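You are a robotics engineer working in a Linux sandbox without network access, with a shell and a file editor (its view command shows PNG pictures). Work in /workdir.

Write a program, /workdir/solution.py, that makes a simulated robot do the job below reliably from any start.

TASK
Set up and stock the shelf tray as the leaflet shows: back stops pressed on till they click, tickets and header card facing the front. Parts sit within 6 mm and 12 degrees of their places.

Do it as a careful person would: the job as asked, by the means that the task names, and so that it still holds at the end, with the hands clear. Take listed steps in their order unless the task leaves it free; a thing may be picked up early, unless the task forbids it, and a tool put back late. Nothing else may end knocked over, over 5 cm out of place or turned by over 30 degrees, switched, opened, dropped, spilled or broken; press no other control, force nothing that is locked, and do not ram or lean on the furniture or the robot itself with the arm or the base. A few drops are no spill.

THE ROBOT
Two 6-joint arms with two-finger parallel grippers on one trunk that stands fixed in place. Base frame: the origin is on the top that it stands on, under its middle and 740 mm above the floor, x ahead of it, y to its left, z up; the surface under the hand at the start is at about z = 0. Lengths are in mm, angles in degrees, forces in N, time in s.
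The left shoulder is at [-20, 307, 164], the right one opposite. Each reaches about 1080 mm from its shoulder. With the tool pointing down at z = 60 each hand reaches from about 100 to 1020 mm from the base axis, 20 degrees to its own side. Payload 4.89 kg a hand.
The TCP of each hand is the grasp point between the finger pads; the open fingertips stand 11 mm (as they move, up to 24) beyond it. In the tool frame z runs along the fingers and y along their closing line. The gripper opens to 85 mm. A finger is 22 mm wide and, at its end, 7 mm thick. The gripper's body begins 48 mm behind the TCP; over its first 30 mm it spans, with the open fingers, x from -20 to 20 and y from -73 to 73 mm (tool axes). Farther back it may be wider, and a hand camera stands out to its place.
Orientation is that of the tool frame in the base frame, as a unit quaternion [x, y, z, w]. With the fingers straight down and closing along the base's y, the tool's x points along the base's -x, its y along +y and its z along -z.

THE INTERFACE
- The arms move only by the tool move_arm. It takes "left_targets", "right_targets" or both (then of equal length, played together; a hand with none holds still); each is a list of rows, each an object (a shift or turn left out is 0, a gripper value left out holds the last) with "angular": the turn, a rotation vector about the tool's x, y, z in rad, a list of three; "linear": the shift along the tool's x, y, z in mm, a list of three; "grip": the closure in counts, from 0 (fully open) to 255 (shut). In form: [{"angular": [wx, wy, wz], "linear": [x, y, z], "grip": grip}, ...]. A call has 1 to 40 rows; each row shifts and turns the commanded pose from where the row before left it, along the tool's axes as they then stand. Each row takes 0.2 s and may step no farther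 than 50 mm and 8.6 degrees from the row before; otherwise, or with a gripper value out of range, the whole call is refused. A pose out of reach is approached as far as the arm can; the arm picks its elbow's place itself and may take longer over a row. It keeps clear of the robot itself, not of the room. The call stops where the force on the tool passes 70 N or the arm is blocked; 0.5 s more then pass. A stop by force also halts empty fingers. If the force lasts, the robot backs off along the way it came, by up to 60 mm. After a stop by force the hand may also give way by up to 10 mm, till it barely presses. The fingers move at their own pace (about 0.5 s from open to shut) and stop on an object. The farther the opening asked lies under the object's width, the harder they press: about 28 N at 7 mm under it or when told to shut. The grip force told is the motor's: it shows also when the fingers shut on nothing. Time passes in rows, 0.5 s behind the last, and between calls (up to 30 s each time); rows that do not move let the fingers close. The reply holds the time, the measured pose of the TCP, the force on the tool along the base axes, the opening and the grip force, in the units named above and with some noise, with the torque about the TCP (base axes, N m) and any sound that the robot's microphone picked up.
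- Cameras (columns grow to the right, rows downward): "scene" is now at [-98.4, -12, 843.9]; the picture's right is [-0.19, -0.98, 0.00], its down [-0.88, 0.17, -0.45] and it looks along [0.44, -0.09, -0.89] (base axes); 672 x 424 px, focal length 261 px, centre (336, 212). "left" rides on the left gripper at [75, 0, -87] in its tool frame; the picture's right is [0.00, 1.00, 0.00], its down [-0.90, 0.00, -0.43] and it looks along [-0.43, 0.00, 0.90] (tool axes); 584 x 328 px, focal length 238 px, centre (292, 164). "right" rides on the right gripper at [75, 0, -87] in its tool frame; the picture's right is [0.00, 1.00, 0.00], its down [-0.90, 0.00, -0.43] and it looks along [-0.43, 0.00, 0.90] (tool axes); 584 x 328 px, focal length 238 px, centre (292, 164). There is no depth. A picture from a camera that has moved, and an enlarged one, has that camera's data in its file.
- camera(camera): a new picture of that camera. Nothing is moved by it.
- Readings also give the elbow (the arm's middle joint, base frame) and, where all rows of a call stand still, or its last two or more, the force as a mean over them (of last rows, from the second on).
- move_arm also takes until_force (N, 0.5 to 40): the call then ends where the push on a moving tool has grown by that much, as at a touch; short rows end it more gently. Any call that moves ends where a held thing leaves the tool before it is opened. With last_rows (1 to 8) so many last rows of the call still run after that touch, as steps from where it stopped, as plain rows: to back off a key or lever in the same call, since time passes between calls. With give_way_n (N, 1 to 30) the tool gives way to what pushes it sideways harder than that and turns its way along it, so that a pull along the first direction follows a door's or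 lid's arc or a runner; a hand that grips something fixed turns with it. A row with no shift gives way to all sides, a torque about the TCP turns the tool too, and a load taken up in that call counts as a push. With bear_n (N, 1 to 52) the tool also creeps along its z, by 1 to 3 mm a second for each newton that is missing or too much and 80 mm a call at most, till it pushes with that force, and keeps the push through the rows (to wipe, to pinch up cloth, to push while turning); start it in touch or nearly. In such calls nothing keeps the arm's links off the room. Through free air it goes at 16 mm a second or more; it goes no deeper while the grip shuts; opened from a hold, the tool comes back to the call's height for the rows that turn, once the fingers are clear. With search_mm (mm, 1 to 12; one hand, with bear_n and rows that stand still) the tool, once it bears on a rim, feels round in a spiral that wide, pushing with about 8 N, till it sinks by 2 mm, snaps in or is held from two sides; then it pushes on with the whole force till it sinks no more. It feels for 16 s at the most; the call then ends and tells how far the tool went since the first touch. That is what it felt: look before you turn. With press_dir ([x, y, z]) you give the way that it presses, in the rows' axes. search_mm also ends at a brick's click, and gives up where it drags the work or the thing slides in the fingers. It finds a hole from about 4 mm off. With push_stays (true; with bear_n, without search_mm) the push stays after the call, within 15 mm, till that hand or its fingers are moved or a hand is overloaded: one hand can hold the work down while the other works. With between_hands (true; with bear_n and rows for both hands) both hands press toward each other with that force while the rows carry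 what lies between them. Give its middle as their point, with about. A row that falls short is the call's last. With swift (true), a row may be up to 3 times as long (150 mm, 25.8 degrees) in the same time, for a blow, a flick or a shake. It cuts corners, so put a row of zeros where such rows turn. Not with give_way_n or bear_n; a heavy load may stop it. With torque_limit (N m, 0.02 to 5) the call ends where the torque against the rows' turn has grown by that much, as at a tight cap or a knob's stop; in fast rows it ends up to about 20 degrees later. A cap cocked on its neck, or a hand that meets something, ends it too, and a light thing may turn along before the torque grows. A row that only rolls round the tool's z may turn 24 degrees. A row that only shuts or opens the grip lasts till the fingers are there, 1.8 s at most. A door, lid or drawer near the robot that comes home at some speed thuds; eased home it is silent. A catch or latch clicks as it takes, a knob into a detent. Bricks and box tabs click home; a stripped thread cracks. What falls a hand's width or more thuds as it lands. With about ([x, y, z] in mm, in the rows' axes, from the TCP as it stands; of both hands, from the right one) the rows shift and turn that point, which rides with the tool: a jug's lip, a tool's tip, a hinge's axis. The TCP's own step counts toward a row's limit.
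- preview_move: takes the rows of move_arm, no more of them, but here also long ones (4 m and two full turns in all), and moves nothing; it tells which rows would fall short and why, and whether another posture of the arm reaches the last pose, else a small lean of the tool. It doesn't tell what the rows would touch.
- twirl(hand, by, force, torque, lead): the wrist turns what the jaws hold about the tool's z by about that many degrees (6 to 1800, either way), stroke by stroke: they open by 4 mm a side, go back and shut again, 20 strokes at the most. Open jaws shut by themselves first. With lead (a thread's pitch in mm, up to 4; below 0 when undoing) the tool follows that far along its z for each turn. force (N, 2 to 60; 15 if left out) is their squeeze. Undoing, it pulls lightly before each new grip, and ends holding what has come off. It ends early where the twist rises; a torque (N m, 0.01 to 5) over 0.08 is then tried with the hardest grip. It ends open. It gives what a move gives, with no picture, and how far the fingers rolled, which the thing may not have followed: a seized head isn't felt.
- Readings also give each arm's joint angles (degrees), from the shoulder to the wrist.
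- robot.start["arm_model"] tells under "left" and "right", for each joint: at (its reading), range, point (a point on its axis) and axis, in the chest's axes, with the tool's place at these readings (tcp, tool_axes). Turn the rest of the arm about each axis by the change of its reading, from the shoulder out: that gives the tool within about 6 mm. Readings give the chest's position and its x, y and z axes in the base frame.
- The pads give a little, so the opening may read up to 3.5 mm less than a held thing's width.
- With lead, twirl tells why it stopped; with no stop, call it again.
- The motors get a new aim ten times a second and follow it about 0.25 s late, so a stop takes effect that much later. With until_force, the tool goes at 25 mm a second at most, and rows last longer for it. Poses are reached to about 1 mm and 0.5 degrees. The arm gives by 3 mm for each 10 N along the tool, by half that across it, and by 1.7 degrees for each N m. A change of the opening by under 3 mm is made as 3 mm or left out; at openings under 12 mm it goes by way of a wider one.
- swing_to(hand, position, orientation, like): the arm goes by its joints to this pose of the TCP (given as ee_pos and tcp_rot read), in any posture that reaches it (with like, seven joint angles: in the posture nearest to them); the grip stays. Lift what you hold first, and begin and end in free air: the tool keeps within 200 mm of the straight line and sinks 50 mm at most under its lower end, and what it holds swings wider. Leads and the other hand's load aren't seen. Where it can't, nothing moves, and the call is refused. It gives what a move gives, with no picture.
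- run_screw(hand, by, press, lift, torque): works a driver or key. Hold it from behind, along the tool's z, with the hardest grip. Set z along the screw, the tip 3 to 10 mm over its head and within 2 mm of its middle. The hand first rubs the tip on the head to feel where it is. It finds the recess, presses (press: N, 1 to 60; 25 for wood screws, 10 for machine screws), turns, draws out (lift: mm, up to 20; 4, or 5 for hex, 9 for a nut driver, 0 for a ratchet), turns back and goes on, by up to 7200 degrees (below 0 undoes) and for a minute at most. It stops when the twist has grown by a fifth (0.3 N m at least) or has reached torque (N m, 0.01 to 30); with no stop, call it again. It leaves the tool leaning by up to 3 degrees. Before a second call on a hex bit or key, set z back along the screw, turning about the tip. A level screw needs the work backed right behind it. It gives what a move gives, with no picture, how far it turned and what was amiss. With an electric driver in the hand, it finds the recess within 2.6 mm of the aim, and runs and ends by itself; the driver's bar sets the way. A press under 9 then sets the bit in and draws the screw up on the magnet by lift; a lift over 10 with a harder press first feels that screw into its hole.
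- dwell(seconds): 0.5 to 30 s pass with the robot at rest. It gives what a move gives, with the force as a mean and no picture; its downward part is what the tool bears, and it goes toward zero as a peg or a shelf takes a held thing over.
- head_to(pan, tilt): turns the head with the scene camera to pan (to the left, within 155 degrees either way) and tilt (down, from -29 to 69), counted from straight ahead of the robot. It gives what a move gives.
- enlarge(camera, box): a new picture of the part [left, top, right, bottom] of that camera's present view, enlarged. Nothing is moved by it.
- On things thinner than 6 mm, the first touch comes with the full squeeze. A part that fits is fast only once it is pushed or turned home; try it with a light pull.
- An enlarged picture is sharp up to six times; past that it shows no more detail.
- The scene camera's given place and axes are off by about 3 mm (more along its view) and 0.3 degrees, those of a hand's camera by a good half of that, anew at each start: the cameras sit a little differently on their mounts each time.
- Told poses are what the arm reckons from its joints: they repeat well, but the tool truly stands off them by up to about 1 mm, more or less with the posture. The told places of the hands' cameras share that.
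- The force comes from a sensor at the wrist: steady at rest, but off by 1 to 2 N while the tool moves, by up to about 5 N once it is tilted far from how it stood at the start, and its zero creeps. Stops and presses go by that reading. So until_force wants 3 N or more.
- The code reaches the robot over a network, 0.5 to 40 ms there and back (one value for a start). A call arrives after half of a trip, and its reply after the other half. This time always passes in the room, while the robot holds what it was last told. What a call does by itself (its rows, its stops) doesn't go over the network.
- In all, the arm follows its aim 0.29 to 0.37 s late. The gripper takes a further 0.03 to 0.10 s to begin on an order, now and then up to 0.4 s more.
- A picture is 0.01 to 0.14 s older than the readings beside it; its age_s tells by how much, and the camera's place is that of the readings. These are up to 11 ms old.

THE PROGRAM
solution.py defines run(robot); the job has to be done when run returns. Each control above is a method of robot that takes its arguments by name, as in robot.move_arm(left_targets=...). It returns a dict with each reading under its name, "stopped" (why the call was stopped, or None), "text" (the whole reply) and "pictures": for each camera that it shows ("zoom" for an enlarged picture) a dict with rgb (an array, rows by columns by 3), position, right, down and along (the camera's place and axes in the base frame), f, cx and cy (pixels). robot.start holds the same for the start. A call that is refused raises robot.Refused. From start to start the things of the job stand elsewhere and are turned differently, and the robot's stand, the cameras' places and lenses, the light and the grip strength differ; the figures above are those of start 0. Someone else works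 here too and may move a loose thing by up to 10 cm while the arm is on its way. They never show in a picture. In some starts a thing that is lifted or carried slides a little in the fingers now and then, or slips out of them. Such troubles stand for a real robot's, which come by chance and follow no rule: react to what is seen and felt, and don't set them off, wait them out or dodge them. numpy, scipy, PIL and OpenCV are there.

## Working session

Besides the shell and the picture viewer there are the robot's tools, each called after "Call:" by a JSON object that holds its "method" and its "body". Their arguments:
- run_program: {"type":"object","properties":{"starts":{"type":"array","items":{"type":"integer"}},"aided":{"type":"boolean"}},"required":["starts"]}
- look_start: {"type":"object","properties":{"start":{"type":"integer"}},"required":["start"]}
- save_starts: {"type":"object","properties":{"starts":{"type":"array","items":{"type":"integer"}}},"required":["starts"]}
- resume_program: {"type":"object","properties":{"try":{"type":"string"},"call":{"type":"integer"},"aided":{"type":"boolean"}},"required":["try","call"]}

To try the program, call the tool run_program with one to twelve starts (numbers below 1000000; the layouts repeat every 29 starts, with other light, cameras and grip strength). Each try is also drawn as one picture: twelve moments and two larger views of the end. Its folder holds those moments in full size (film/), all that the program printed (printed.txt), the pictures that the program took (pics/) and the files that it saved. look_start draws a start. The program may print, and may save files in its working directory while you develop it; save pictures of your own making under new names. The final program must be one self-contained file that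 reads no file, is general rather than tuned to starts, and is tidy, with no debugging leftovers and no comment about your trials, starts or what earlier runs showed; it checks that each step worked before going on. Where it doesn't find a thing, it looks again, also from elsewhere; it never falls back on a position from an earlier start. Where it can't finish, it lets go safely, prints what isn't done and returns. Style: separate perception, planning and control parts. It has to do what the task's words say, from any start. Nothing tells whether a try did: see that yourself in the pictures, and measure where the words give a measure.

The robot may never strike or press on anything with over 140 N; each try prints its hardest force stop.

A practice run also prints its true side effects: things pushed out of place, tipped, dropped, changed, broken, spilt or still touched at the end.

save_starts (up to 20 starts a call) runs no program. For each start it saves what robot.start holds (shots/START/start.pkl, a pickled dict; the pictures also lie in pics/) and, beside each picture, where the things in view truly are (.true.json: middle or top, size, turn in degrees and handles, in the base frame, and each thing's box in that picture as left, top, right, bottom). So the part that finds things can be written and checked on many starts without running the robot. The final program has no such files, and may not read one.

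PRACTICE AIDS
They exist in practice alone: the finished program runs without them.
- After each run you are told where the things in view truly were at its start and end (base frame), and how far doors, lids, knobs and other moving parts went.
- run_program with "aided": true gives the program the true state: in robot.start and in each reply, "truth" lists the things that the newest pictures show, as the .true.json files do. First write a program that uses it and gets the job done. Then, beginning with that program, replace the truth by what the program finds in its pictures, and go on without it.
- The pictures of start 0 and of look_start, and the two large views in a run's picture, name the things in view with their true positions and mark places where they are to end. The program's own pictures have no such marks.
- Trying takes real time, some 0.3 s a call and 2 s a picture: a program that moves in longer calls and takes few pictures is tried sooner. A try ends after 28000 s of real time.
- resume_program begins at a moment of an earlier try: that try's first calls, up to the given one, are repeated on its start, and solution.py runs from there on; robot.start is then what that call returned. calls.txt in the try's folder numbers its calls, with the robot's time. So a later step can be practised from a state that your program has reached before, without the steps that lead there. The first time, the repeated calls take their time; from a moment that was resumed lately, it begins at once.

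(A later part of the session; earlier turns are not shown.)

```bash
cd /workdir/dev; ls; wc -l src/*; cat build.sh; cat hook_x.py; cat hook_log.py
```

```text
allfeas.sh
build.sh
c1.py
c2.py
c3.py
cal.py
colours.pkl
d1.py
d2.py
diag.py
dims.py
e1.py
e2.py
e3.py
e4.py
e5.py
e6.py
e7.py
ed.py
errs.py
f3.py
faces.py
faces2.py
fallen.py
feas.py
hook_drop.py
hook_log.py
hook_probe.py
hook_probe2.py
hook_truth.py
hook_x.py
insp.py
insp_show.py
j1.py
judge.py
lib.py
m1.py
m2.py
m3.py
mc.py
mkresume.py
old
ortho.py
p.sh
pl.py
pr.py
r1.py
r2.py
r3.py
r4.py
r5.py
s1.py
s2.py
s3.py
sh1.py
sh2.py
show.py
snap
src
sum.py
t14.py
t16.py
t17.py
t18.py
t19.py
t2.py
t3.py
t4.py
t5.py
t6.py
t7.py
t_plate.py
top.py
tr.sh
tt.py
v1.py
v2.py
why.py
worlds.pkl
xlib.py
   178 src/a_geometry.py
   121 src/b_kit.py
   104 src/b_world.py
   151 src/c_body.py
   345 src/d_look.py
   159 src/e_fit.py
    82 src/e_stock.py
   160 src/e_track.py
   151 src/f_grasp.py
   502 src/f_plan.py
   180 src/g_control.py
   494 src/h_job.py
  2627 total
#!/bin/bash
cd /workdir/dev; cat src/*.py "$@" > ../solution.py; python3 -m py_compile ../solution.py && wc -l ../solution.py


import base64
def MAIN(job):
    sn = pickle.loads(base64.b64decode(b'gASV1hIAAAAAAAB9lCiMBXRhYmxllIwWbnVtcHkuX2NvcmUubXVsdGlhcnJheZSMDF9yZWNvbnN0cnVjdJSTlIwFbnVtcHmUjAduZGFycmF5lJOUSwCFlEMBYpSHlFKUKEsBSwJLAoaUaAWMBWR0eXBllJOUjAJmOJSJiIeUUpQoSwOMATyUTk5OSv////9K/////0sAdJRiiEMgAAAAAAAATsAAAAAAAHiJwAAAAAAAKIlAAAAAAADogkCUdJRijANraXSUXZQoKIwHbGVhZmxldJSMBGdyZXmUaARoB0sAhZRoCYeUUpQoSwFLBEsEhpRoEYlDgH+BqXMXcsO/coUVJuqg7z8AAAAAAAAAAHGO6tMCDYVAcoUVJuqg779+galzF3LDvwAAAAAAAAAA+CPQzgogUsAAAAAAAAAAAAAAAAAAAAAA+///////7z8AAAAAAAAAAAAAAAAAAAAAAAAAAAAAAAAAAAAAAAAAAAAAAAAAAPA/lHSUYk5OiIl0lCiMCXN0b2NrIGJveJSMBnllbGxvd5RoBGgHSwCFlGgJh5RSlChLAUsESwSGlGgRiUOAUm1OMLlowT+WR4OZ4LPvvwAAAAAAAAAAiPCsMTlLhkCXR4OZ4LPvP1BtTjC5aME/AAAAAAAAAADGLNZMz4l/QAAAAAAAAAAAAAAAAAAAAAD////////vPwAAAAAAAAAAAAAAAAAAAAAAAAAAAAAAAAAAAAAAAAAAAAAAAAAA8D+UdJRiTk6IiXSUKGghaCJoBGgHSwCFlGgJh5RSlChLAUsESwSGlGgRiUOAlD7z287Frb+5zItYI/LvvwAAAAAAAAAAp3ntDqTHhkC4zItYI/LvP44+89vOxa2/AAAAAAAAAAC5tUfNQ02GwAAAAAAAAAAAAAAAAAAAAAAAAAAAAADwPwAAAAAAAAAAAAAAAAAAAAAAAAAAAAAAAAAAAAAAAAAAAAAAAAAA8D+UdJRiTk6IiXSUKIwFcGxhdGWUaBloBGgHSwCFlGgJh5RSlChLAUsESwSGlGgRiUOAu/MxBtEWVz/0VuTq/f/vPwAAAAAAAAAAsRtMHrZndEDxVuTq/f/vv7PxMQbRFlc/AAAAAAAAAAD7WaUsgk1ZwAAAAAAAAAAAAAAAAAAAAAD1///////vPwAAAAAAAAAA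AAAAAAAAAAAAAAAAAAAAAAAAAAAAAAAAAAAAAAAA8D+UdJRiTk6IiXSUKIwSaGVhZGVyIGNhcmQgaG9sZGVylIwEd29vZJRoBGgHSwCFlGgJh5RSlChLAUsESwSGlGgRiUOA9u1e5kt1zL8gpLiP9zLvvwAAAAAAAAAAt09bTgwJgEAgpLiP9zLvP/ftXuZLdcy/AAAAAAAAAADyHK0FJJR6wAAAAAAAAAAAAAAAAAAAAAD3///////vPwAAAAAAAAAAAAAAAAAAAAAAAAAAAAAAAAAAAAAAAAAAAAAAAAAA8D+UdJRiTk6IiXSUKIwGY2FydG9ulIwGcHVycGxllGgEaAdLAIWUaAmHlFKUKEsBSwRLBIaUaBGJQ4AGS7+9NM5/v3OcU8bA/+8/AAAAAAAAAAD5MGMYpkJyQD+cU8bA/++/aVS/vTTOf78AAAAAAAAAAA1C4pUxkzzAAAAAAAAAAAAAAAAAAAAAAGf//////+8/e///////S0AAAAAAAAAAAAAAAAAAAAAAAAAAAAAAAAAAAAAAAADwP5R0lGJLA0sIiIl0lChoQowFZ3JlZW6UaARoB0sAhZRoCYeUUpQoSwFLBEsEhpRoEYlDgL5PzsbW30K/yYTwpv//778AAAAAAAAAAIyrlFIQTHJAloTwpv//7z8CA87G1t9CvwAAAAAAAAAAATInj4KYWcAAAAAAAAAAAAAAAAAAAAAAZ///////7z97//////9LQAAAAAAAAAAAAAAAAAAAAAAAAAAAAAAAAAAAAAAAAPA/lHSUYksDSwmIiXSUKGhCjANyZWSUaARoB0sAhZRoCYeUUpQoSwFLBEsEhpRoEYlDgMqlTQB5+ny/pGvcg8v/778AAAAAAAAAAPiTnJKYWnJAcGvcg8v/7z8KnE0Aefp8vwAAAAAAAAAASIiCfqocZsAAAAAAAAAAAAAAAAAAAAAAZ///////7z97//////9LQAAAAAAAAAAAAAAAAAAAAAAAAAAAAAAAAAAAAAAAAPA/lHSUYksDSwqIiXSUKIwOZGl2aWRlciBob2xkZXKUaDpoBGgHSwCFlGgJh5RSlChLAUsESwSGlGgRiUOAgbfomeD67z/cZ9zxkRqiPwAAAAAAAAAAo26uiXsbcUDfZ9zxkRqiv4i36Jng+u8/AAAAAAAAAADcA536FjhiQAAAAAAAAAAAAAAAAAAAAAD8///////vPwAAAAAAAAAAAAAAAAAAAAAAAAAAAAAAAAAAAAAAAAAAAAAAAAAA8D+UdJRiTk6IiXSUKIwMZmVuY2UgaG9sZGVylGg6aARoB0sAhZRoCYeUUpQoSwFLBEsEhpRoEYlDgLrc/f81dqU/8E3awsz4778AAAAAAAAAAO/EFmyWvX5A703awsz47z+63P3/NXalPwAAAAAAAAAAeuW/FPjlZMAAAAAAAAAAAAAAAAAAAAAA/P//////7z8AAAAAAAAAAAAAAAAAAAAAAAAAAAAAAAAAAAAAAAAAAAAAAAAAAPA/lHSUYk5OiIl0lCiMDXRpY2tldCBob2xkZXKUaDpoBGgHSwCFlGgJh5RSlChLAUsESwSGlGgRiUOAYM7VpRcp3z9ez+RicfPrPwAAAAAAAAAAiNkeCjroakBcz+RicfPrv17O1aUXKd8/AAAAAAAAAACrMaTfiPl3wAAAAAAAAAAAAAAAAAAAAAD+///////vPwAAAAAAAAAAAAAAAAAAAAAAAAAAAAAAAAAAAAAAAAAAAAAAAAAA8D+UdJRiTk6IiXSUKIwJYmFjayBzdG9wlIwGb3JhbmdllGgEaAdLAIWUaAmHlFKUKEsBSwRLBIaUaBGJQ4CEQDIG0RZXv/JX5Or9/++/AAAAAAAAAADu8iVx+3J0QAdX5Or9/+8/RKExBtEWV78AAAAAAAAAALjc98Hs6WXAAAAAAAAAAAAAAAAAAAAAAKP9/////+8/gTEzMzPzR0AAAAAAAAAAAAAAAAAAAAAAAAAAAAAAAAAAAAAAAADwP5R0lGJLA0sCiIl0lChoc2h0aARoB0sAhZRoCYeUUpQoSwFLBEsEhpRoEYlDgKpIMgbRFle/Eljk6v3/778AAAAAAAAAACaaZf2jb3RAGlfk6v3/7z9EmTEG0RZXvwAAAAAAAAAAA5mAgTwcO8AAAAAAAAAAAAAAAAAAAAAAa/3/////7z9ZMTMzM/NHQAAAAAAAAAAAAAAAAAAAAAAAAAAAAAAAAAAAAAAAAPA/lHSUYksDSwCIiXSUKGhzaHRoBGgHSwCFlGgJh5RSlChLAUsESwSGlGgRiUOAkUQyBtEWV78CWOTq/f/vvwAAAAAAAAAAisZFt09xdEAPV+Tq/f/vP0SdMQbRFle/AAAAAAAAAADb7ydSdE1ZwAAAAAAA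AAAAAAAAAAAAAACH/f/////vP20xMzMz80dAAAAAAAAAAAAAAAAAAAAAAAAAAAAAAAAAAAAAAAAA8D+UdJRiSwNLAYiJdJQojAtoZWFkZXIgY2FyZJSMBHRlYWyUaARoB0sAhZRoCYeUUpQoSwFLBEsEhpRoEYlDgB3xqYp9vsk/I4GEK8Ewsb8R4XoTuUXvvwYoaFYGQ3tAMhbKTYVY778pd7hJJKiSvx9DL0bxpMm/byeXariXe8B/HNbgXNNxvxJS0JQl7O8/QQP4j+/Gsb+gNwZycmYaQAAAAAAAAAAAAAAAAAAAAAAAAAAAAAAAAAAAAAAAAPA/lHSUYk5OiIh0lCiMB2RpdmlkZXKUaBloBGgHSwCFlGgJh5RSlChLAUsESwSGlGgRiUOA4ZQt8Pf/7z9AKTIG0RZXv/9MyMroj2M/gxaZvAbvdEBEqrq1zBZXP8dW5Or9/+8/47dF6cU6zD4ADyMoLYtqwBdHrhDqj2O/ijRkUxveEzwO2EgF+v/vP3E8vonWCURAAAAAAAAAAAAAAAAAAAAAAAAAAAAAAAAAAAAAAAAA8D+UdJRiSwNLBoiJdJQoaJNoGWgEaAdLAIWUaAmHlFKUKEsBSwRLBIaUaBGJQ4DAu4F48v/vP0ApMgbRFle/rAzz5gMRa7/0il1nGPF0QKnn0MPIFlc/x1bk6v3/7z+akmaSiIfTvhoEdNz3R2HAjPbdqQURaz8UOXxdyXsbvNajnI30/+8/cuVGbJG2Q0AAAAAAAAAAAAAAAAAAAAAAAAAAAAAAAAAAAAAAAADwP5R0lGJLA0sFiIl0lChok2gZaARoB0sAhZRoCYeUUpQoSwFLBEsEhpRoEYlDgF+Aerr8/+8/PikyBtEWV7/IC5Y3i3JRv9MF0SK873RALoyMKtAWVz/IVuTq/f/vPyAvxDGLLbm+rj92FIoJUMAuEUFajHJRP2gOLz+LtwG8WROWz/7/7z8S3E8pwptDQAAAAAAAAAAAAAAAAAAAAAAAAAAAAAAAAAAAAAAAAPA/lHSUYksDSwSIiXSUKGiTaBloBGgHSwCFlGgJh5RSlChLAUsESwSGlGgRiUOAo3kXUO3/7z9AKTIG0RZXvyTragisTHA/OipRJArtdEAa0BYLxRZXP8dW5Or9/+8/zDtXMHeF1z7AV8YWzeYjQPUj9hetTHC/MxAzNRKNIDzNCzJl7//vP+8BS/AboUNAAAAAAAAAAAAAAAAAAAAAAAAAAAAAAAAAAAAAAAAA8D+UdJRiSwNLA4iJdJQojAVmZW5jZZRoGWgEaAdLAIWUaAmHlFKUKEsBSwRLBIaUaBGJQ4AkJdnq0BZXv1tX5Or9/++/3yTIiLPEob4etBVTuIdwQL18/cT9/+8/P8cxBtEWV78uJBE9MaA4Py5m5f7DaFnAbLtS1zKgOL9RWMuaxubouyciGdr//+8/czY/iiU4PkAAAAAAAAAAAAAAAAAAAAAAAAAAAAAAAAAAAAAAAADwP5R0lGJLA0sHiIl0lCiMBnRpY2tldJRoS2gEaAdLAIWUaAmHlFKUKEsBSwRLBIaUaBGJQ4DmRy8yzhZXP/dW5Or9/+8/CyF1biXbxj7YjWbUOBxuQAhhdv/5/++/qu8xBtEWVz9OALH6Sq1fv4/m65o4UFnAHu1qCk2tX7/+d3uBCy0QvK3IkRT8/+8/bc+WlBX/O0AAAAAAAAAAAAAAAAAAAAAAAAAAAAAAAAAAAAAAAADwP5R0lGJLA0sMiIl0lChouGhTaARoB0sAhZRoCYeUUpQoSwFLBEsEhpRoEYlDgDRjcPDPFlc/91bk6v3/7z8j136ONFC8PmzplumOH25AXdPwafz/77+r7zEG0RZXP38WEdrCnlO/HnwnMIPnZcDmfu4gxJ5Tv40ZfqLBBgS8QWMMf/7/7z9tpJx1ngM8QAAAAAAAAAAAAAAAAAAAAAAAAAAAAAAAAAAAAAAAAPA/lHSUYksDSw2IiXSUKGi4aENoBGgHSwCFlGgJh5RSlChLAUsESwSGlGgRiUOAiVEBBNEWVz/3VuTq/f/vPwlSzPvcHIQ+PmEZb98YbkAPVNvn/f/vv6vvMQbRFlc/Zwgg5fnfG7/vDJaCNPw6wDbZgrX73xu/XIMv/nZ2zLvO/Pb8///vP4CF6CBtzjtAAAAAAAAAAAAAAAAAAAAAAAAAAAAAAAAAAAAAAAAA8D+UdJRiSwNLC4iJdJRljAVob2xkc5R9lIwGbGVuc2VzlH2UKIwFc2NlbmWUKEc/0AAAAAAAAGgEaAdLAIWUaAmHlFKUKEsBSwaFlGgRiUMwAAAAAAAAAAAAAAAAAAAAAAAAAAAAAAAAAAAAAAAAAAAAAAAAAAAAAAAAAAAAAAAAlHSUYmgEaAdLAIWUaAmHlFKUKEsB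SwOFlGgRiUMYEU7hjgFi8T/GW9nnkJrwP4sADjYMO/A/lHSUYk2vA3SUjARsZWZ0lChHP/AAAAAAAABoBGgHSwCFlGgJh5RSlChLAUsGhZRoEYlDMFCnG5O0SvW/InX8aaSR078AKDMCMPkEQIgBxhI4Fam/ycVMDve4rb+EmjbaGRhYP5R0lGJoBGgHSwCFlGgJh5RSlChLAUsDhZRoEYlDGD3cDvwYxe4/HlsRNJzU7T89V8LNWy7tP5R0lGJNyAN0lIwFcmlnaHSUKEc/8AAAAAAAAGgEaAdLAIWUaAmHlFKUKEsBSwaFlGgRiUMwzRGLmrTb1b/CMF+Z7FDuvwC8NeXYJtA/hh26ZKKcgT+vaES2M1S2v7VZalbH6Za/lHSUYmgEaAdLAIWUaAmHlFKUKEsBSwOFlGgRiUMYgu9l03Cr7z/qTW9605vuP+NLksVfMe4/lHSUYk0FBHSUdXUu'))
    w = job.world = World(sn['table'])
    for t,(k,c,p,ci,si,f,d) in zip(w.kit,sn['kit']):
        t.colour,t.pose,t.found,t.doubtful=c,p.copy(),f,d;t.carrier=None if ci is None else w.kit[ci];t.slot=None if ci is None else t.carrier.kind.slots[si]
    for k,v in sn['lenses'].items(): job.cameras.lenses[k]=Lens(*v)
    for name in ('scene','left','right'): job.cameras.whole[name]=job.cameras.robot.camera(camera=name)['pictures'][name]
    _s,_c=Job.slide,Job.scoop
    def sl(j,s): say('== SLIDE',s.part.name,s.side,s.part.position.round(),'to',(s.motion@s.part.pose)[:3,3].round(),round(heading(s.motion)),s.tool[:3,2].round(2));_s(j,s)
    def sc(j,p,t): say('== SCOOP',p.position.round(),p.doubtful,p.pose[:3,2].round(2));_c(j,p,t)
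    Job.slide,Job.scoop=sl,sc
    p=next(p for p in w.kit if p.kind is HEADER);H=next(t for t in w.kit if t.kind is HOLDERS[0])
    p.pose,p.found,p.carrier,p.slot=H.pose@shift(z=120),False,None,None
    print('done',job.do_step(PLATE.slots[-1:]))


# ---------------------------------------------------------------- dev logging
import pickle, sys, traceback, re
LOG, EVENTS = [], []
def _tag(depth=2):
    f = sys._getframe(depth); tag = []
    while f and len(tag) < 7:
        if f.f_code.co_name not in ('play', 'do_step', 'run', 'call', '<module>', '<listcomp>', '<lambda>', 'w', '<genexpr>', 'follow', 'go'): tag.append(f.f_code.co_name)
        if f.f_code.co_name == 'run': break
        f = f.f_back
    return '<'.join(tag)
class Spy:
    def __init__(s, robot):
        s._r, s.start, s.Refused, s.n, s.truth, s.state = robot, robot.start, robot.Refused, 0, robot.start.get('truth'), dict(robot.start)
    def __getattr__(s, name):
        def call(**kw):
            r = getattr(s._r, name)(**kw); s.n += 1; tag = _tag()
            if 'truth' in r: s.truth = r['truth']
            if 'left_ee_pos' in r: s.state = {k: v for k, v in r.items() if k not in ('pictures', 'truth')}
            e = dict(n=s.n, name=name, tag=tag, state=s.state, truth=r.get('truth'), kw={k: v for k, v in kw.items() if not k.endswith('targets')}, side=next((k[:-8] for k in kw if k.endswith('targets')), kw.get('camera')))
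            if r.get('pictures'):
                e['pic'] = {k: v for k, v in list(r['pictures'].values())[0].items() if k != 'rgb'}; e['world'] = snap()
            LOG.append(e)
            if name == 'move_arm':
                h = e['side']; extra = ' '.join(l for l in r['text'].split('\n') if not l.startswith(('t:', 'left', 'right', 'chest', 'head', 'stopped')))
                st = re.sub(r'stopped in row (\d+).*changed by as much.*', r'TOUCH\1', r['stopped'] or '')
                say(f"#{s.n} t{r['t']:.0f} {h[0]} {tag} {r[h+'_ee_pos']} F{r[h+'_force']} T{r[h+'_torque']} g{r[h+'_finger_gap']}/{r[h+'_grasp_force']}", st[:110], extra[:250])
            return r
        return call
LINES = []
_print = print
def say(*a): LINES.append(' '.join(map(str, a)))
def print(*a, **k):
    say(*a)
    if not str(a[0]).startswith('   '): _print(*a)
def snap():
    w = JOB.world if JOB else None
    if w is None: return None
    ks = w.kit
    return dict(table=w.table, kit=[(t.kind.name, t.colour, t.pose.copy(), ks.index(t.carrier) if t.carrier else None, t.carrier.kind.slots.index(t.slot) if t.carrier else None, t.found, t.doubtful) for t in ks],
                holds={h: (ks.index(a.hold.part), a.hold.pose.copy()) for h, a in JOB.arms.items() if a.hold}, lenses={k: (l.trust, l.error, l.gains, l.table_seen) for k, l in JOB.cameras.lenses.items()})
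_refine, _presence, _search, _calibrate = refine, presence, search, calibrate
def refine(views, world, thing, reach):
    f = _refine(views, world, thing, reach); t = _tag()
    if 'orient' not in t: say('   fit', t, thing.name, f.pose[:3, 3].round(1), round(heading(f.pose), 2), 'moved', (inverse(thing.pose) @ f.pose)[:2, 3].round(1), round(heading(inverse(thing.pose) @ f.pose), 1), 'sup %.2f' % f.support, f.count, f.doubt.round(2))
    return f
def presence(views, world, thing):
    f = _presence(views, world, thing); say('   presence', _tag(), thing.name, '%.2f/%.2f' % (f.share, f.looks)); return f
def search(sights, skin, kind, *a, **k):
    f = _search(sights, skin, kind, *a, **k); say('   search', kind.name, f.pose[:3, 3].round(), round(heading(f.pose)), '%.2f/%.2f' % (f.share, f.looks)); return f
def calibrate(views, *a):
    r = _calibrate(views, *a); say('   calibrated', len(views), r and (r[0].round(2), r[1][:3, 3].round(1), round(heading(r[1]), 2))); return r
_touch, _fit_fallen, _orient = Job.touch, fit_fallen, orient_by_print
def touch(job, arm, pose, above, force):
    r = _touch(job, arm, pose, above, force); d = inverse(pose) @ arm.tool @ arm.hold.pose; say('   short %.1f' % r, d[:2, 3].round(1), np.degrees(rotation_vector(d)).round(1)); return r
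Job.touch = touch
def fit_fallen(views, world, part, pose):
    sp, sup = _fit_fallen(views, world, part, pose); say('   fallen', part.name, len(views), sp.pose[:3, 3].round(1), 'up', sp.pose[:3, 2].round(2), 'head', round(heading(sp.pose)), sp.carrier and sp.carrier.name, 'sup %.2f' % sup); return sp, sup
def orient_by_print(views, world, part):
    r = _orient(views, world, part); say('   print', part.name, len(views), 'votes', r, 'head', round(heading(part.pose)), 'up %.2f' % part.pose[2, 2]); return r
_pick = Job.carry_out
def w(job, c):
    say('== CARRY', f'(after #{job.arms["left"].robot.n})', c.part.name, c.pick.side, c.put.side, 'cost %.1f' % c.cost, 'from', c.part.pose[:3, 3].round(), 'to', c.spot.pose[:3, 3].round(1), round(heading(c.spot.pose)), c.spot.carrier and c.spot.carrier.name, 'grasp', c.pick.grasp.tool[:3, 3].round(), c.pick.grasp.tool[:3, 2].round(2), c.pick.grasp.width)
    _pick(job, c)
Job.carry_out = w
JOB = None
def run(robot):
    global JOB
    JOB = Job(Spy(robot))
    try: globals().get('MAIN', Job.run)(JOB)
    except Exception: say(traceback.format_exc()); _print(traceback.format_exc()[-400:])
    finally:
        open('trace.txt', 'w').write('\n'.join(LINES) + '\n')
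        pickle.dump(dict(log=LOG, end=snap(), start={k: v for k, v in robot.start.items() if k != 'pictures'}), open('log.pkl', 'wb'))
```

```bash
cd /workdir/dev; cat src/h_job.py
```

```text
# =====================================================================================
# THE JOB
# =====================================================================================

def side_view(part, degrees, back):
    """The point, height, turns and field for a look at a part in this direction, aimed so far in front of it."""
    point = part.position - apply(turn(Z, degrees), back * X)
    return point, 110 + 2 * part.position[2], [degrees], part.boxes.grown(18).corners()


class Rig:
    """The arms and cameras in the room: gets about and keeps the world up to date."""

    def __init__(self, robot):
        readings = dict(robot.start)
        self.arms = {side: Arm(robot, side, readings) for side in SIDES}
        self.cameras = Cameras(robot, self.arms)
        self.world = None
        self.barred = []        # poses of a hand that have failed
        self.stalls = []        # places that a hand didn't get past
        self.sightings = {}     # the plate's pose as each hand sees it

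    def planner(self):
        return Planner(self.world, {side: arm.posture for side, arm in self.arms.items()}, self.barred, self.stalls)

    def follow(self, arm, legs, gap=None):
        """Goes along a route. Where the arm stalls it backs off, and that place and that end are not tried again."""
        hold = arm.hold
        try:
            arm.follow(legs, gap)
        except Setback:
            if legs and arm.hold is hold:
                self.barred.append((arm.side, legs[-1][-1]))
                self.stalls.append((arm.side, arm.tool[:3, 3]))
                arm.retrace(legs, STALL_RADIUS + 30)
            raise

    def travel(self, side, tool, rests=None, gap=None):
        """Brings a hand to a pose, and first the other arm to one of the rests, or to any that leaves room."""
        arm, idle, planner = self.arms[side], self.arms[other(side)], self.planner()
        goal = Posture.reaching(side, tool)
        rests = (rests or planner.rests_beside([goal], arm.hand) or [idle.posture]) if goal else []
        for rest in sorted(rests, key=lambda rest: abs(rest.joints[0] - idle.posture.joints[0])):
            there = np.abs(rest.joints - idle.posture.joints).max() < 3
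            aside = [] if there else planner.route(idle.posture, rest, idle.hand, arm.posture, arm.hand)
            legs = None if aside is None else planner.route(arm.posture, goal, arm.hand, rest, idle.hand)
            if legs is not None:
                self.follow(idle, aside)
                self.follow(arm, legs, gap)
                return
        self.barred.append((side, tool))
        raise Setback(f"there is no way for the {side} arm")

    def look_from(self, side, point, height, turns, around=None):
        """Pictures of a point by a hand's camera, with the hand turned in these ways as far as it can be."""
        arm, planner, views = self.arms[side], self.planner(), []
        postures = filter(None, (planner.outlook(side, point, height, degrees) for degrees in turns))
        now = arm.posture.joints[5]
        for posture in sorted(postures, key=lambda posture: -posture.joints[5] * now):
            with contextlib.suppress(Setback):
                self.travel(side, posture.tool, gap=None if arm.hold else OPEN)
                views.append(self.cameras.take(side, around))
        return views

    def look_at(self, point, height, turns, around=None):
        """The same by the nearer free hand, and by the other one if that gets less than half of the pictures."""
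        views = []
        for side in sorted(SIDES, key=lambda side: (bool(self.arms[side].hold), np.linalg.norm(base_of(side) - point))):
            if 2 * len(views) < len(turns):
                views += self.look_from(side, point, height, turns, around)
        return views

    def scene_views(self):
        tiles = [Boxes.spanning((x - 220, x + 220, y - 250, y + 250, 0, 0)) for x in (150, 550) for y in (-450, 0, 450)]
        return [self.cameras.take("scene")] + [self.cameras.take("scene", tile.corners()) for tile in tiles]

    def survey(self):
        """Looks from on high without panning a shoulder, then from nearer by, and finds all things."""
        views = []
        for side, arm in self.arms.items():
            with contextlib.suppress(Setback):
                arm.move_by(80 * Z)
                for roll in sorted((-120, 0, 120), key=lambda roll: -roll * arm.posture.joints[5]):
                    arm.follow([[p.tool for p in swing(arm.posture, upright(side, arm.posture.joints[0], roll))]])
                    views.append(self.cameras.take(side))
        views = self.scene_views() + views
        self.world = World(table_spans(views))
        take_stock(views, self.world)
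        for side in SIDES:
            outward = 1 if side == "left" else -1
            middle = self.world.table[1].mean()
            for x, y, turns in ((430, 120, (0,)), (400, 400, (0,)), (180, 300, (180,))):
                views += self.look_from(side, (x, middle + outward * y), 400, turns)
        self.world = World(table_spans(views))
        take_stock(views, self.world)
        self.hunt(views)

    def hunt(self, views):
        """Looks from ever new places for what is missing on the table."""
        (near, _), (right, left) = self.world.table
        places = [(x, y, 0) for y in np.linspace(right + 250, left - 250, 4) for x in (near + 180, 500)]
        for place, degrees in zip(places + places, itertools.cycle((90, 270, 180))):
            if all(thing.kind is STOCK_BOX for thing in self.world.missing):
                return
            views += self.look_at(place, 300, [degrees])
            take_stock(views, self.world)

    def calibrate(self, side):
        """Learns how a hand's camera sits, from pictures of the plate with the hand turned."""
        plate = self.world.plate
        views = self.look_from(side, plate.position, 230, (0, 180)) + self.look_from(side, plate.position, 130, (90, 270))
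        result = calibrate(views, plate.pose, self.world.obstacles(plate))
        if result:
            self.cameras.lenses[side].error, self.sightings[side] = result
            self.world.move(plate, self.sightings[side])

    def measure(self, views, thing, reach):
        """Brings a thing's pose up to date; tells whether the views bear it out."""
        fit = refine(views, self.world, thing, reach)
        if fit.support > 0.3:
            self.world.move(thing, fit.pose)
        return fit.support > 0.3

    def measure_round(self, views, part, distance):
        """Measures what stands on the table round a part, and looks for what has gone from there."""
        for thing in self.world.things:
            if (thing is not part and not thing.carrier and thing.kind is not LEAFLET
                    and thing.boxes.distance(part.position[None])[0] < distance and not self.measure(views, thing, 6)):
                seen = presence(views, self.world, thing)
                if seen.share < 0 and seen.looks > 0.3:
                    self.world.lose(thing)

    def look_round(self, point):
        """Pictures of the table round a point, from all sides."""
        area = Boxes.spanning(centred(450, 450, 0)).at(shift(*point[:2]))
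        return self.look_at(point, 220, (0, 120, 240)), self.cameras.take("scene", area.corners())

    def find_again(self, thing):
        """Looks for a thing round the place where it last was, then all over the table."""
        world = self.world
        world.lose(thing)
        near, far = self.look_round(thing.position)
        if thing.kind in PARTS:
            self.measure_round(near, thing, 160)
            self.pin_down(near + [far], thing)
        take_stock(near + [far], world)
        self.hunt(near + [far])

    def pin_down(self, views, part):
        """Looks closely at the places where a lost part may be."""
        for pose in likely_poses(views, self.world, part)[:3]:
            close = self.look_at(pose[:3, 3], 170, (60, 180, 300), part.kind.shape.boxes.grown(20).at(pose).corners())
            spot, support = fit_fallen(close, self.world, part, pose)
            if support > 0.35:
                stayed = spot.slot and spot.slot is part.slot
                vars(part).update(vars(spot), found=True, doubtful=part.doubtful if stayed else part.kind in PRINTS)
                return
        part.carrier, part.slot, part.doubtful = None, None, part.kind in PRINTS

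    def read_print(self, part):
        """Looks at a part from one side after the other, till its print tells which way round it is."""
        facing, views, votes = heading(part.pose), [], 0
        for turned, back in ((90, 90), (-90, 90), (90, 0), (-90, 0), (45, 60), (-135, 60)):
            new = self.look_at(*side_view(part, facing + turned, back))
            if new and self.measure(views + new, part, 7):
                views += new
                votes = orient_by_print(views, self.world, part)
            if votes >= (2 if part.kind.has_front else 1):
                break
        if not views:
            self.find_again(part)
        elif part.carrier is self.world.plate:
            seats = (part.carrier.pose @ part.slot.seat @ flip for flip in FLIPS)
            part.pose = min(seats, key=lambda seat: difference(seat, part.pose)[1])
        part.doubtful = not views or not votes and part.kind.has_front and not part.slot


# Where a part is tried in its slot, along and across, from where that seems to be.
SEARCH = sorted(itertools.product(both_signs((0, 1.8, 3.6, 5.4)), both_signs((0, 1.8, 3.6))),
                key=lambda offset: np.hypot(offset[0], 1.4 * offset[1]))[:21] + [(0, 0)]


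class Job(Rig):
    """Carries the parts to their places, step by step."""

    def face_views(self, side, part):
        """A picture of a long upright part from one of its sides; from above, its ends don't show well."""
        for turned in (90, -90) if part.kind.is_long and part.pose[2, 2] > 0.9 else ():
            views = self.look_from(side, *side_view(part, heading(part.pose) + turned, 90))
            if views:
                return views
        return []

    def size_up(self, carry, earlier):
        """From over the part, measures it and its neighbours, and sees that the hand can still come down."""
        part, pick, world = carry.part, carry.pick, self.world
        self.measure_round([self.cameras.take(pick.side)], part, 110)
        views = [self.cameras.take(pick.side, part.boxes.grown(18).corners())]
        seen = (part.found and refine(views, world, part, 7).support > 0.3 and self.measure(earlier + views, part, 7)
                and presence(views, world, part))
        if not seen or seen.share < 0.2 and seen.looks > 0.05:
            self.retry(pick, part if part.found else part.carrier)
            raise Setback(f"the {part.name} wasn't where it had been")
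        if not self.planner().approach(pick.side, part, pick.grasp):
            raise Setback(f"there is no room for the fingers at the {part.name}")

    def retry(self, reach, thing):
        """Finds a thing again after a failure; if it was where it was thought to be, that reach is at fault."""
        before = thing.position
        self.find_again(thing)
        if np.linalg.norm(thing.position - before) < 3:
            self.barred.append((reach.side, reach.tool))

    def pick(self, carry):
        arm, part, grasp, way = self.arms[carry.pick.side], carry.part, carry.pick.grasp, carry.pick.way
        views = self.face_views(arm.side, part)
        self.travel(arm.side, along(way, 90) @ carry.pick.tool, carry.pick.rests, grasp.opening)
        self.size_up(carry, views)
        try:
            self.grip(arm, part, grasp, way)
        except Setback:
            arm.set_gap(grasp.opening)
            arm.move_by(60 * way, 8)
            self.retry(carry.pick, part)
            raise
        arm.move_by(carry.pick.lift, 8)

    def grip(self, arm, part, grasp, way):
        """Feels its way down to a part and shuts the fingers. For a low grasp, it first feels for the ground."""
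        tool = part.pose @ grasp.tool
        growth = (fingertip(grasp.width) - fingertip(grasp.opening)) * -(tool[:3, 2] @ way)
        if arm.feel(along(way, growth + 8 if grasp.low else 0) @ tool, way, 6):
            raise Setback(f"the fingers met something beside the {part.name}")
        if grasp.low:
            touched = arm.feel(along(way, -growth - 3) @ tool, way, 4, 1.5)
            arm.go(along(way, growth + 0.6) @ arm.aim if touched else tool)
        arm.take_hold(part, grasp)

    def hand_over(self, carry):
        giver, taker, part, grasp = self.arms[carry.pick.side], self.arms[carry.put.side], carry.part, carry.put.grasp
        self.travel(giver.side, carry.meeting @ inverse(giver.hold.pose))
        tool = part.pose @ grasp.tool
        self.travel(taker.side, tool @ shift(z=-120), [giver.posture], grasp.opening)
        try:
            if taker.feel(tool, -tool[:3, 2], 6):
                raise Setback(f"the fingers met something beside the {part.name}")
            taker.take_hold(part, grasp)
        except Setback:
            self.barred.append((taker.side, tool))
            taker.set_gap(grasp.opening)
            taker.go(tool @ shift(z=-120))
            raise
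        giver.let_go()
        giver.go(giver.aim @ shift(z=-120))

    def touch(self, arm, pose, above, force):
        """Lowers the held part to a pose from this far above it; tells how far short of it it ends."""
        tool = pose @ inverse(arm.hold.pose)
        height = (arm.aim - tool)[2, 3]
        if height < above + 3:
            arm.move_by((above + 4 - height) * Z, 8)
        if not arm.feel(shift(z=above) @ tool, Z, 6):
            arm.aim = arm.tool
            arm.feel(shift(z=-3 - 0.3 * force) @ tool, Z, force, 1.2)
        return (arm.tool - tool)[2, 3]

    def feel_slide(self, arm, spot, most):
        """Sets the part on its slot's rim. That tells how far it has slid in the fingers, and levels a long one."""
        force = 18 if arm.hold.part.kind.is_long else 5
        slid = self.touch(arm, spot.pose @ shift(0, -4.5, spot.slot.rim), most + 2, force)
        arm.hold.pose = arm.hold.pose @ shift(z=-max(slid, 0))

    def lower(self, arm, spot):
        """Feels the held part down onto its spot, firmly enough for a slot's lead-in to guide it."""
        part, rim = arm.hold.part, spot.slot.rim if spot.slot else 0
        near, force = (2.5 if part.kind.is_long else 4, 10) if rim else (9 if spot.carrier else 25, 5)
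        short = self.touch(arm, spot.pose, rim + 12, force)
        for count, offset in enumerate(SEARCH):
            if short < near:
                return
            if rim and (count in (0, 9) or short < rim - 4):
                self.feel_slide(arm, spot, short)
            short = self.touch(arm, spot.pose @ shift(*offset), max(rim, short) + 3, force)
        # Without a rim, a part that ends a little short wherever it is tried has slid in the fingers.
        if short >= (near if rim else max(near, 15)):
            part.doubtful = True
            arm.move_by(60 * Z, 10)
            raise Setback(f"the {part.name} didn't go into its place")

    def press(self, arm):
        """Pushes straight down on a back stop; tells whether it has clicked."""
        if not arm.clicked:
            arm.feel(shift(z=-14) @ arm.aim, Z, 36, 1.0)
            arm.play([arm.aim])
        return arm.clicked

    def press_on_top(self, arm, part):
        """The same with the shut fingertips."""
        top = shift(*apply(part.pose, part.kind.height / 2 * Z)) @ turn(Z, heading(arm.aim) + 90) @ DOWN
        self.travel(arm.side, shift(z=fingertip(0) + 25) @ top, gap=0)
        arm.feel(shift(z=fingertip(0) - 4) @ top, Z, 5, 1.5)
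        self.press(arm)
        arm.move_by(80 * Z, 15)

    def take_aim(self, carry):
        """From over a slot, measures where it is. A hand's load hides much, so its earlier sighting counts for more."""
        side, spot, carrier, world = carry.put.side, carry.spot, carry.spot.carrier, self.world
        seat, views = inverse(carrier.pose) @ spot.pose, [self.cameras.take(side)]
        fit = refine(views, world, carrier, 5)
        if fit.support < 0.3:
            self.retry(carry.put, carrier)
            raise Setback(f"the {carrier.name} wasn't where it had been")
        if carrier is world.plate and side in self.sightings:
            world.move(carrier, self.sightings[side])
            unmoved = refine(views, world, carrier, 1.5)
            if unmoved.support > fit.support - 0.08:
                fit.pose = between(carrier.pose, unmoved.pose, 0.3)
        world.move(carrier, fit.pose)
        spot.pose = carrier.pose @ seat

    def put(self, carry):
        arm, part, spot = self.arms[carry.put.side], carry.part, carry.spot
        over = shift(z=TRAVEL_HEIGHT + 2 - arm.hand.at(carry.put.tool).corners()[..., 2].min())
        self.travel(arm.side, over @ carry.put.tool, carry.put.rests)
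        if spot.carrier:
            self.take_aim(carry)
        arm.clicked = False
        self.lower(arm, spot)
        snaps = part.kind is STOP and spot.carrier
        if snaps:
            self.press(arm)
        arm.let_go()
        vars(part).update(vars(spot), found=True, doubtful=part.doubtful or part.kind.has_front)
        arm.move_by(80 * Z, 15)
        if snaps and not arm.clicked:
            self.press_on_top(arm, part)
        if snaps and not arm.clicked:
            part.carrier, part.slot, part.found = None, None, False
            raise Setback(f"the {part.name} didn't click")

    def carry_out(self, carry):
        if not carry.part.hold:
            if not self.planner().passable(carry):
                self.barred.append((carry.pick.side, carry.pick.tool))
                raise Setback(f"there is no way on with the {carry.part.name}")
            self.pick(carry)
        if carry.meeting is not None:
            self.hand_over(carry)
        self.put(carry)

    def draw_tray_clear(self):
        """Pulls the empty tray a little away from the mast, where that is needed."""
        carry = self.world.plate.found and self.planner().tray_pull()
        if not carry:
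            return
        arm = self.arms[carry.pick.side]
        with contextlib.suppress(Setback):
            self.pick(carry)
        if arm.hold:
            arm.let_go()
            carry.part.found = True
            arm.move_by(80 * Z, 15)

    def slide(self, slide):
        """Sets the fingertips on a lying part and draws it along."""
        arm, part, way = self.arms[slide.side], slide.part, -slide.tool[:3, 2]
        self.travel(arm.side, along(way, 90) @ slide.tool, slide.rests, slide.gap)
        if not arm.feel(along(way, 15) @ slide.tool, way, 6) and arm.feel(along(way, -5) @ slide.tool, way, 4, 2):
            arm.play(paced([arm.aim, slide.motion @ arm.aim], 8, 3), bear_n=7, press_dir=(-arm.aim[2, :3]).tolist())
            arm.aim, part.pose = arm.tool, slide.motion @ part.pose
        else:
            self.barred.append((arm.side, slide.tool))
        arm.go(arm.aim @ shift(z=-60))
        self.find_again(part)

    def scoop(self, part, tools):
        """Gets a finger under a flat card's edge, raises that, and shuts the hand on the card's faces."""
        arm, (over, beside, under, raised, clear) = self.arms["right"], tools
        self.travel(arm.side, over, gap=OPEN)
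        try:
            if arm.feel(beside, Z, 6) or arm.play(paced([beside, under], 4, 3), until_force=6):
                raise Setback(f"the fingers didn't get under the {part.name}")
            arm.go(raised, 4)
            grasp = min((grasp for grasp in top_grasps(part.kind) if grasp.tool[2, 2] < -0.999),
                        key=lambda grasp: difference(part.pose @ grasp.tool, raised)[1])
            part.pose = raised @ inverse(grasp.tool)
            arm.take_hold(part, grasp)
        except Setback:
            arm.set_gap(OPEN)
            arm.follow([[arm.aim, beside, over] if arm.aim[2, 3] < under[2, 3] + 5 else [arm.aim, clear]], step=10)
            self.find_again(part)
            raise
        arm.go(clear, 8)

    def work_free(self, kind):
        """Does something about a part of this kind that no hand gets at; tells whether there was anything to do."""
        planner = self.planner()
        for part in self.world.loose_parts:
            if part.kind is kind and not part.carrier and not any(arm.hold for arm in self.arms.values()):
                scoop = planner.scoop(part, part.pose)
                slide = None if scoop else planner.slide(part)
                if scoop:
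                    self.scoop(part, scoop)
                elif slide:
                    self.slide(slide)
                if scoop or slide:
                    return True
        return False

    def inspect(self, slots):
        """Looks at the parts in these slots with each hand, from front and back; tells whether all is well."""
        world, plate, views = self.world, self.world.plate, []
        for side, turns in zip(SIDES, ((50, 230), (130, 310))):
            own = self.look_from(side, plate.position, 200, heading(plate.pose) + np.array(turns))
            if self.measure(own, plate, 4):
                self.sightings[side] = plate.pose
            views += own
        shown = registered(views, world)
        if views and not shown:
            self.find_again(plate)
            return False
        for part in [part for part in world.riders(plate) if part.slot in slots]:
            fit = fit_seated(shown, world, part)
            if fit.count > 40 and fit.support < 0.26:
                self.find_again(part)
            elif fit.count > 40:
                part.pose = fit.pose
        return not world.open_slots(slots)

    def prepare(self, kind):
        """Finds what is lost, calibrates what can be by now, and looks at the parts of this kind that are in doubt."""
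        for thing in self.world.missing:
            if not thing.found and thing.position.any() and thing.kind is not STOCK_BOX:
                self.find_again(thing)
        for side in SIDES:
            if self.world.plate.found and not self.cameras.lenses[side].error.any() and not self.arms[side].hold:
                self.calibrate(side)
        for part in self.world.things:
            if part.kind is kind and part.doubtful and kind in PRINTS:
                self.read_print(part)
            elif part.kind is kind:
                part.doubtful = False

    def do_step(self, slots):
        """Fills the slots of one step of the leaflet; tells whether that has worked."""
        for _ in range(12 + 5 * len(slots)):
            try:
                self.prepare(slots[0].kind)
                empty = self.world.open_slots(slots)
                if not empty:
                    # A back stop's click has told that it is home.
                    if slots[0].kind is STOP or self.inspect(slots):
                        return True
                    continue
                carry = self.world.plate.found and self.planner().next_carry(empty)
                if carry:
                    self.carry_out(carry)
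                elif not self.work_free(slots[0].kind):
                    if not self.barred:
                        break
                    self.barred, self.stalls = [], []
            except Setback as setback:
                print(f"Setback: {setback}.")
        return False

    def let_go_safely(self):
        for arm in self.arms.values():
            with contextlib.suppress(Setback):
                carry = arm.hold and self.planner().set_down(arm.hold.part)
                if carry:
                    self.put(carry)
            with contextlib.suppress(Setback):
                if arm.hold:
                    arm.feel(shift(z=-arm.aim[2, 3]) @ arm.aim, Z, 5)
                    arm.let_go()
                    arm.move_by(100 * Z)

    def run(self):
        self.survey()
        with contextlib.suppress(Setback):
            self.draw_tray_clear()
        steps = [list(slots) for _, slots in itertools.groupby(PLATE.slots, lambda slot: slot.kind)]
        unsecured = [slot for slot in PLATE.slots if slot.kind in (CARTON, TICKET, HEADER)]
        if all(self.do_step(slots) for slots in steps) and not self.inspect(unsecured):
            all(self.do_step(slots) for slots in steps if self.world.open_slots(slots))
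        self.let_go_safely()
        undone = [Thing(slot.kind, slot.colour).name for slot in self.world.open_slots(PLATE.slots)]
        print("Not in place: " + ", ".join(undone) if undone else "The tray is set up and stocked.")


def run(robot):
    Job(robot).run()
```

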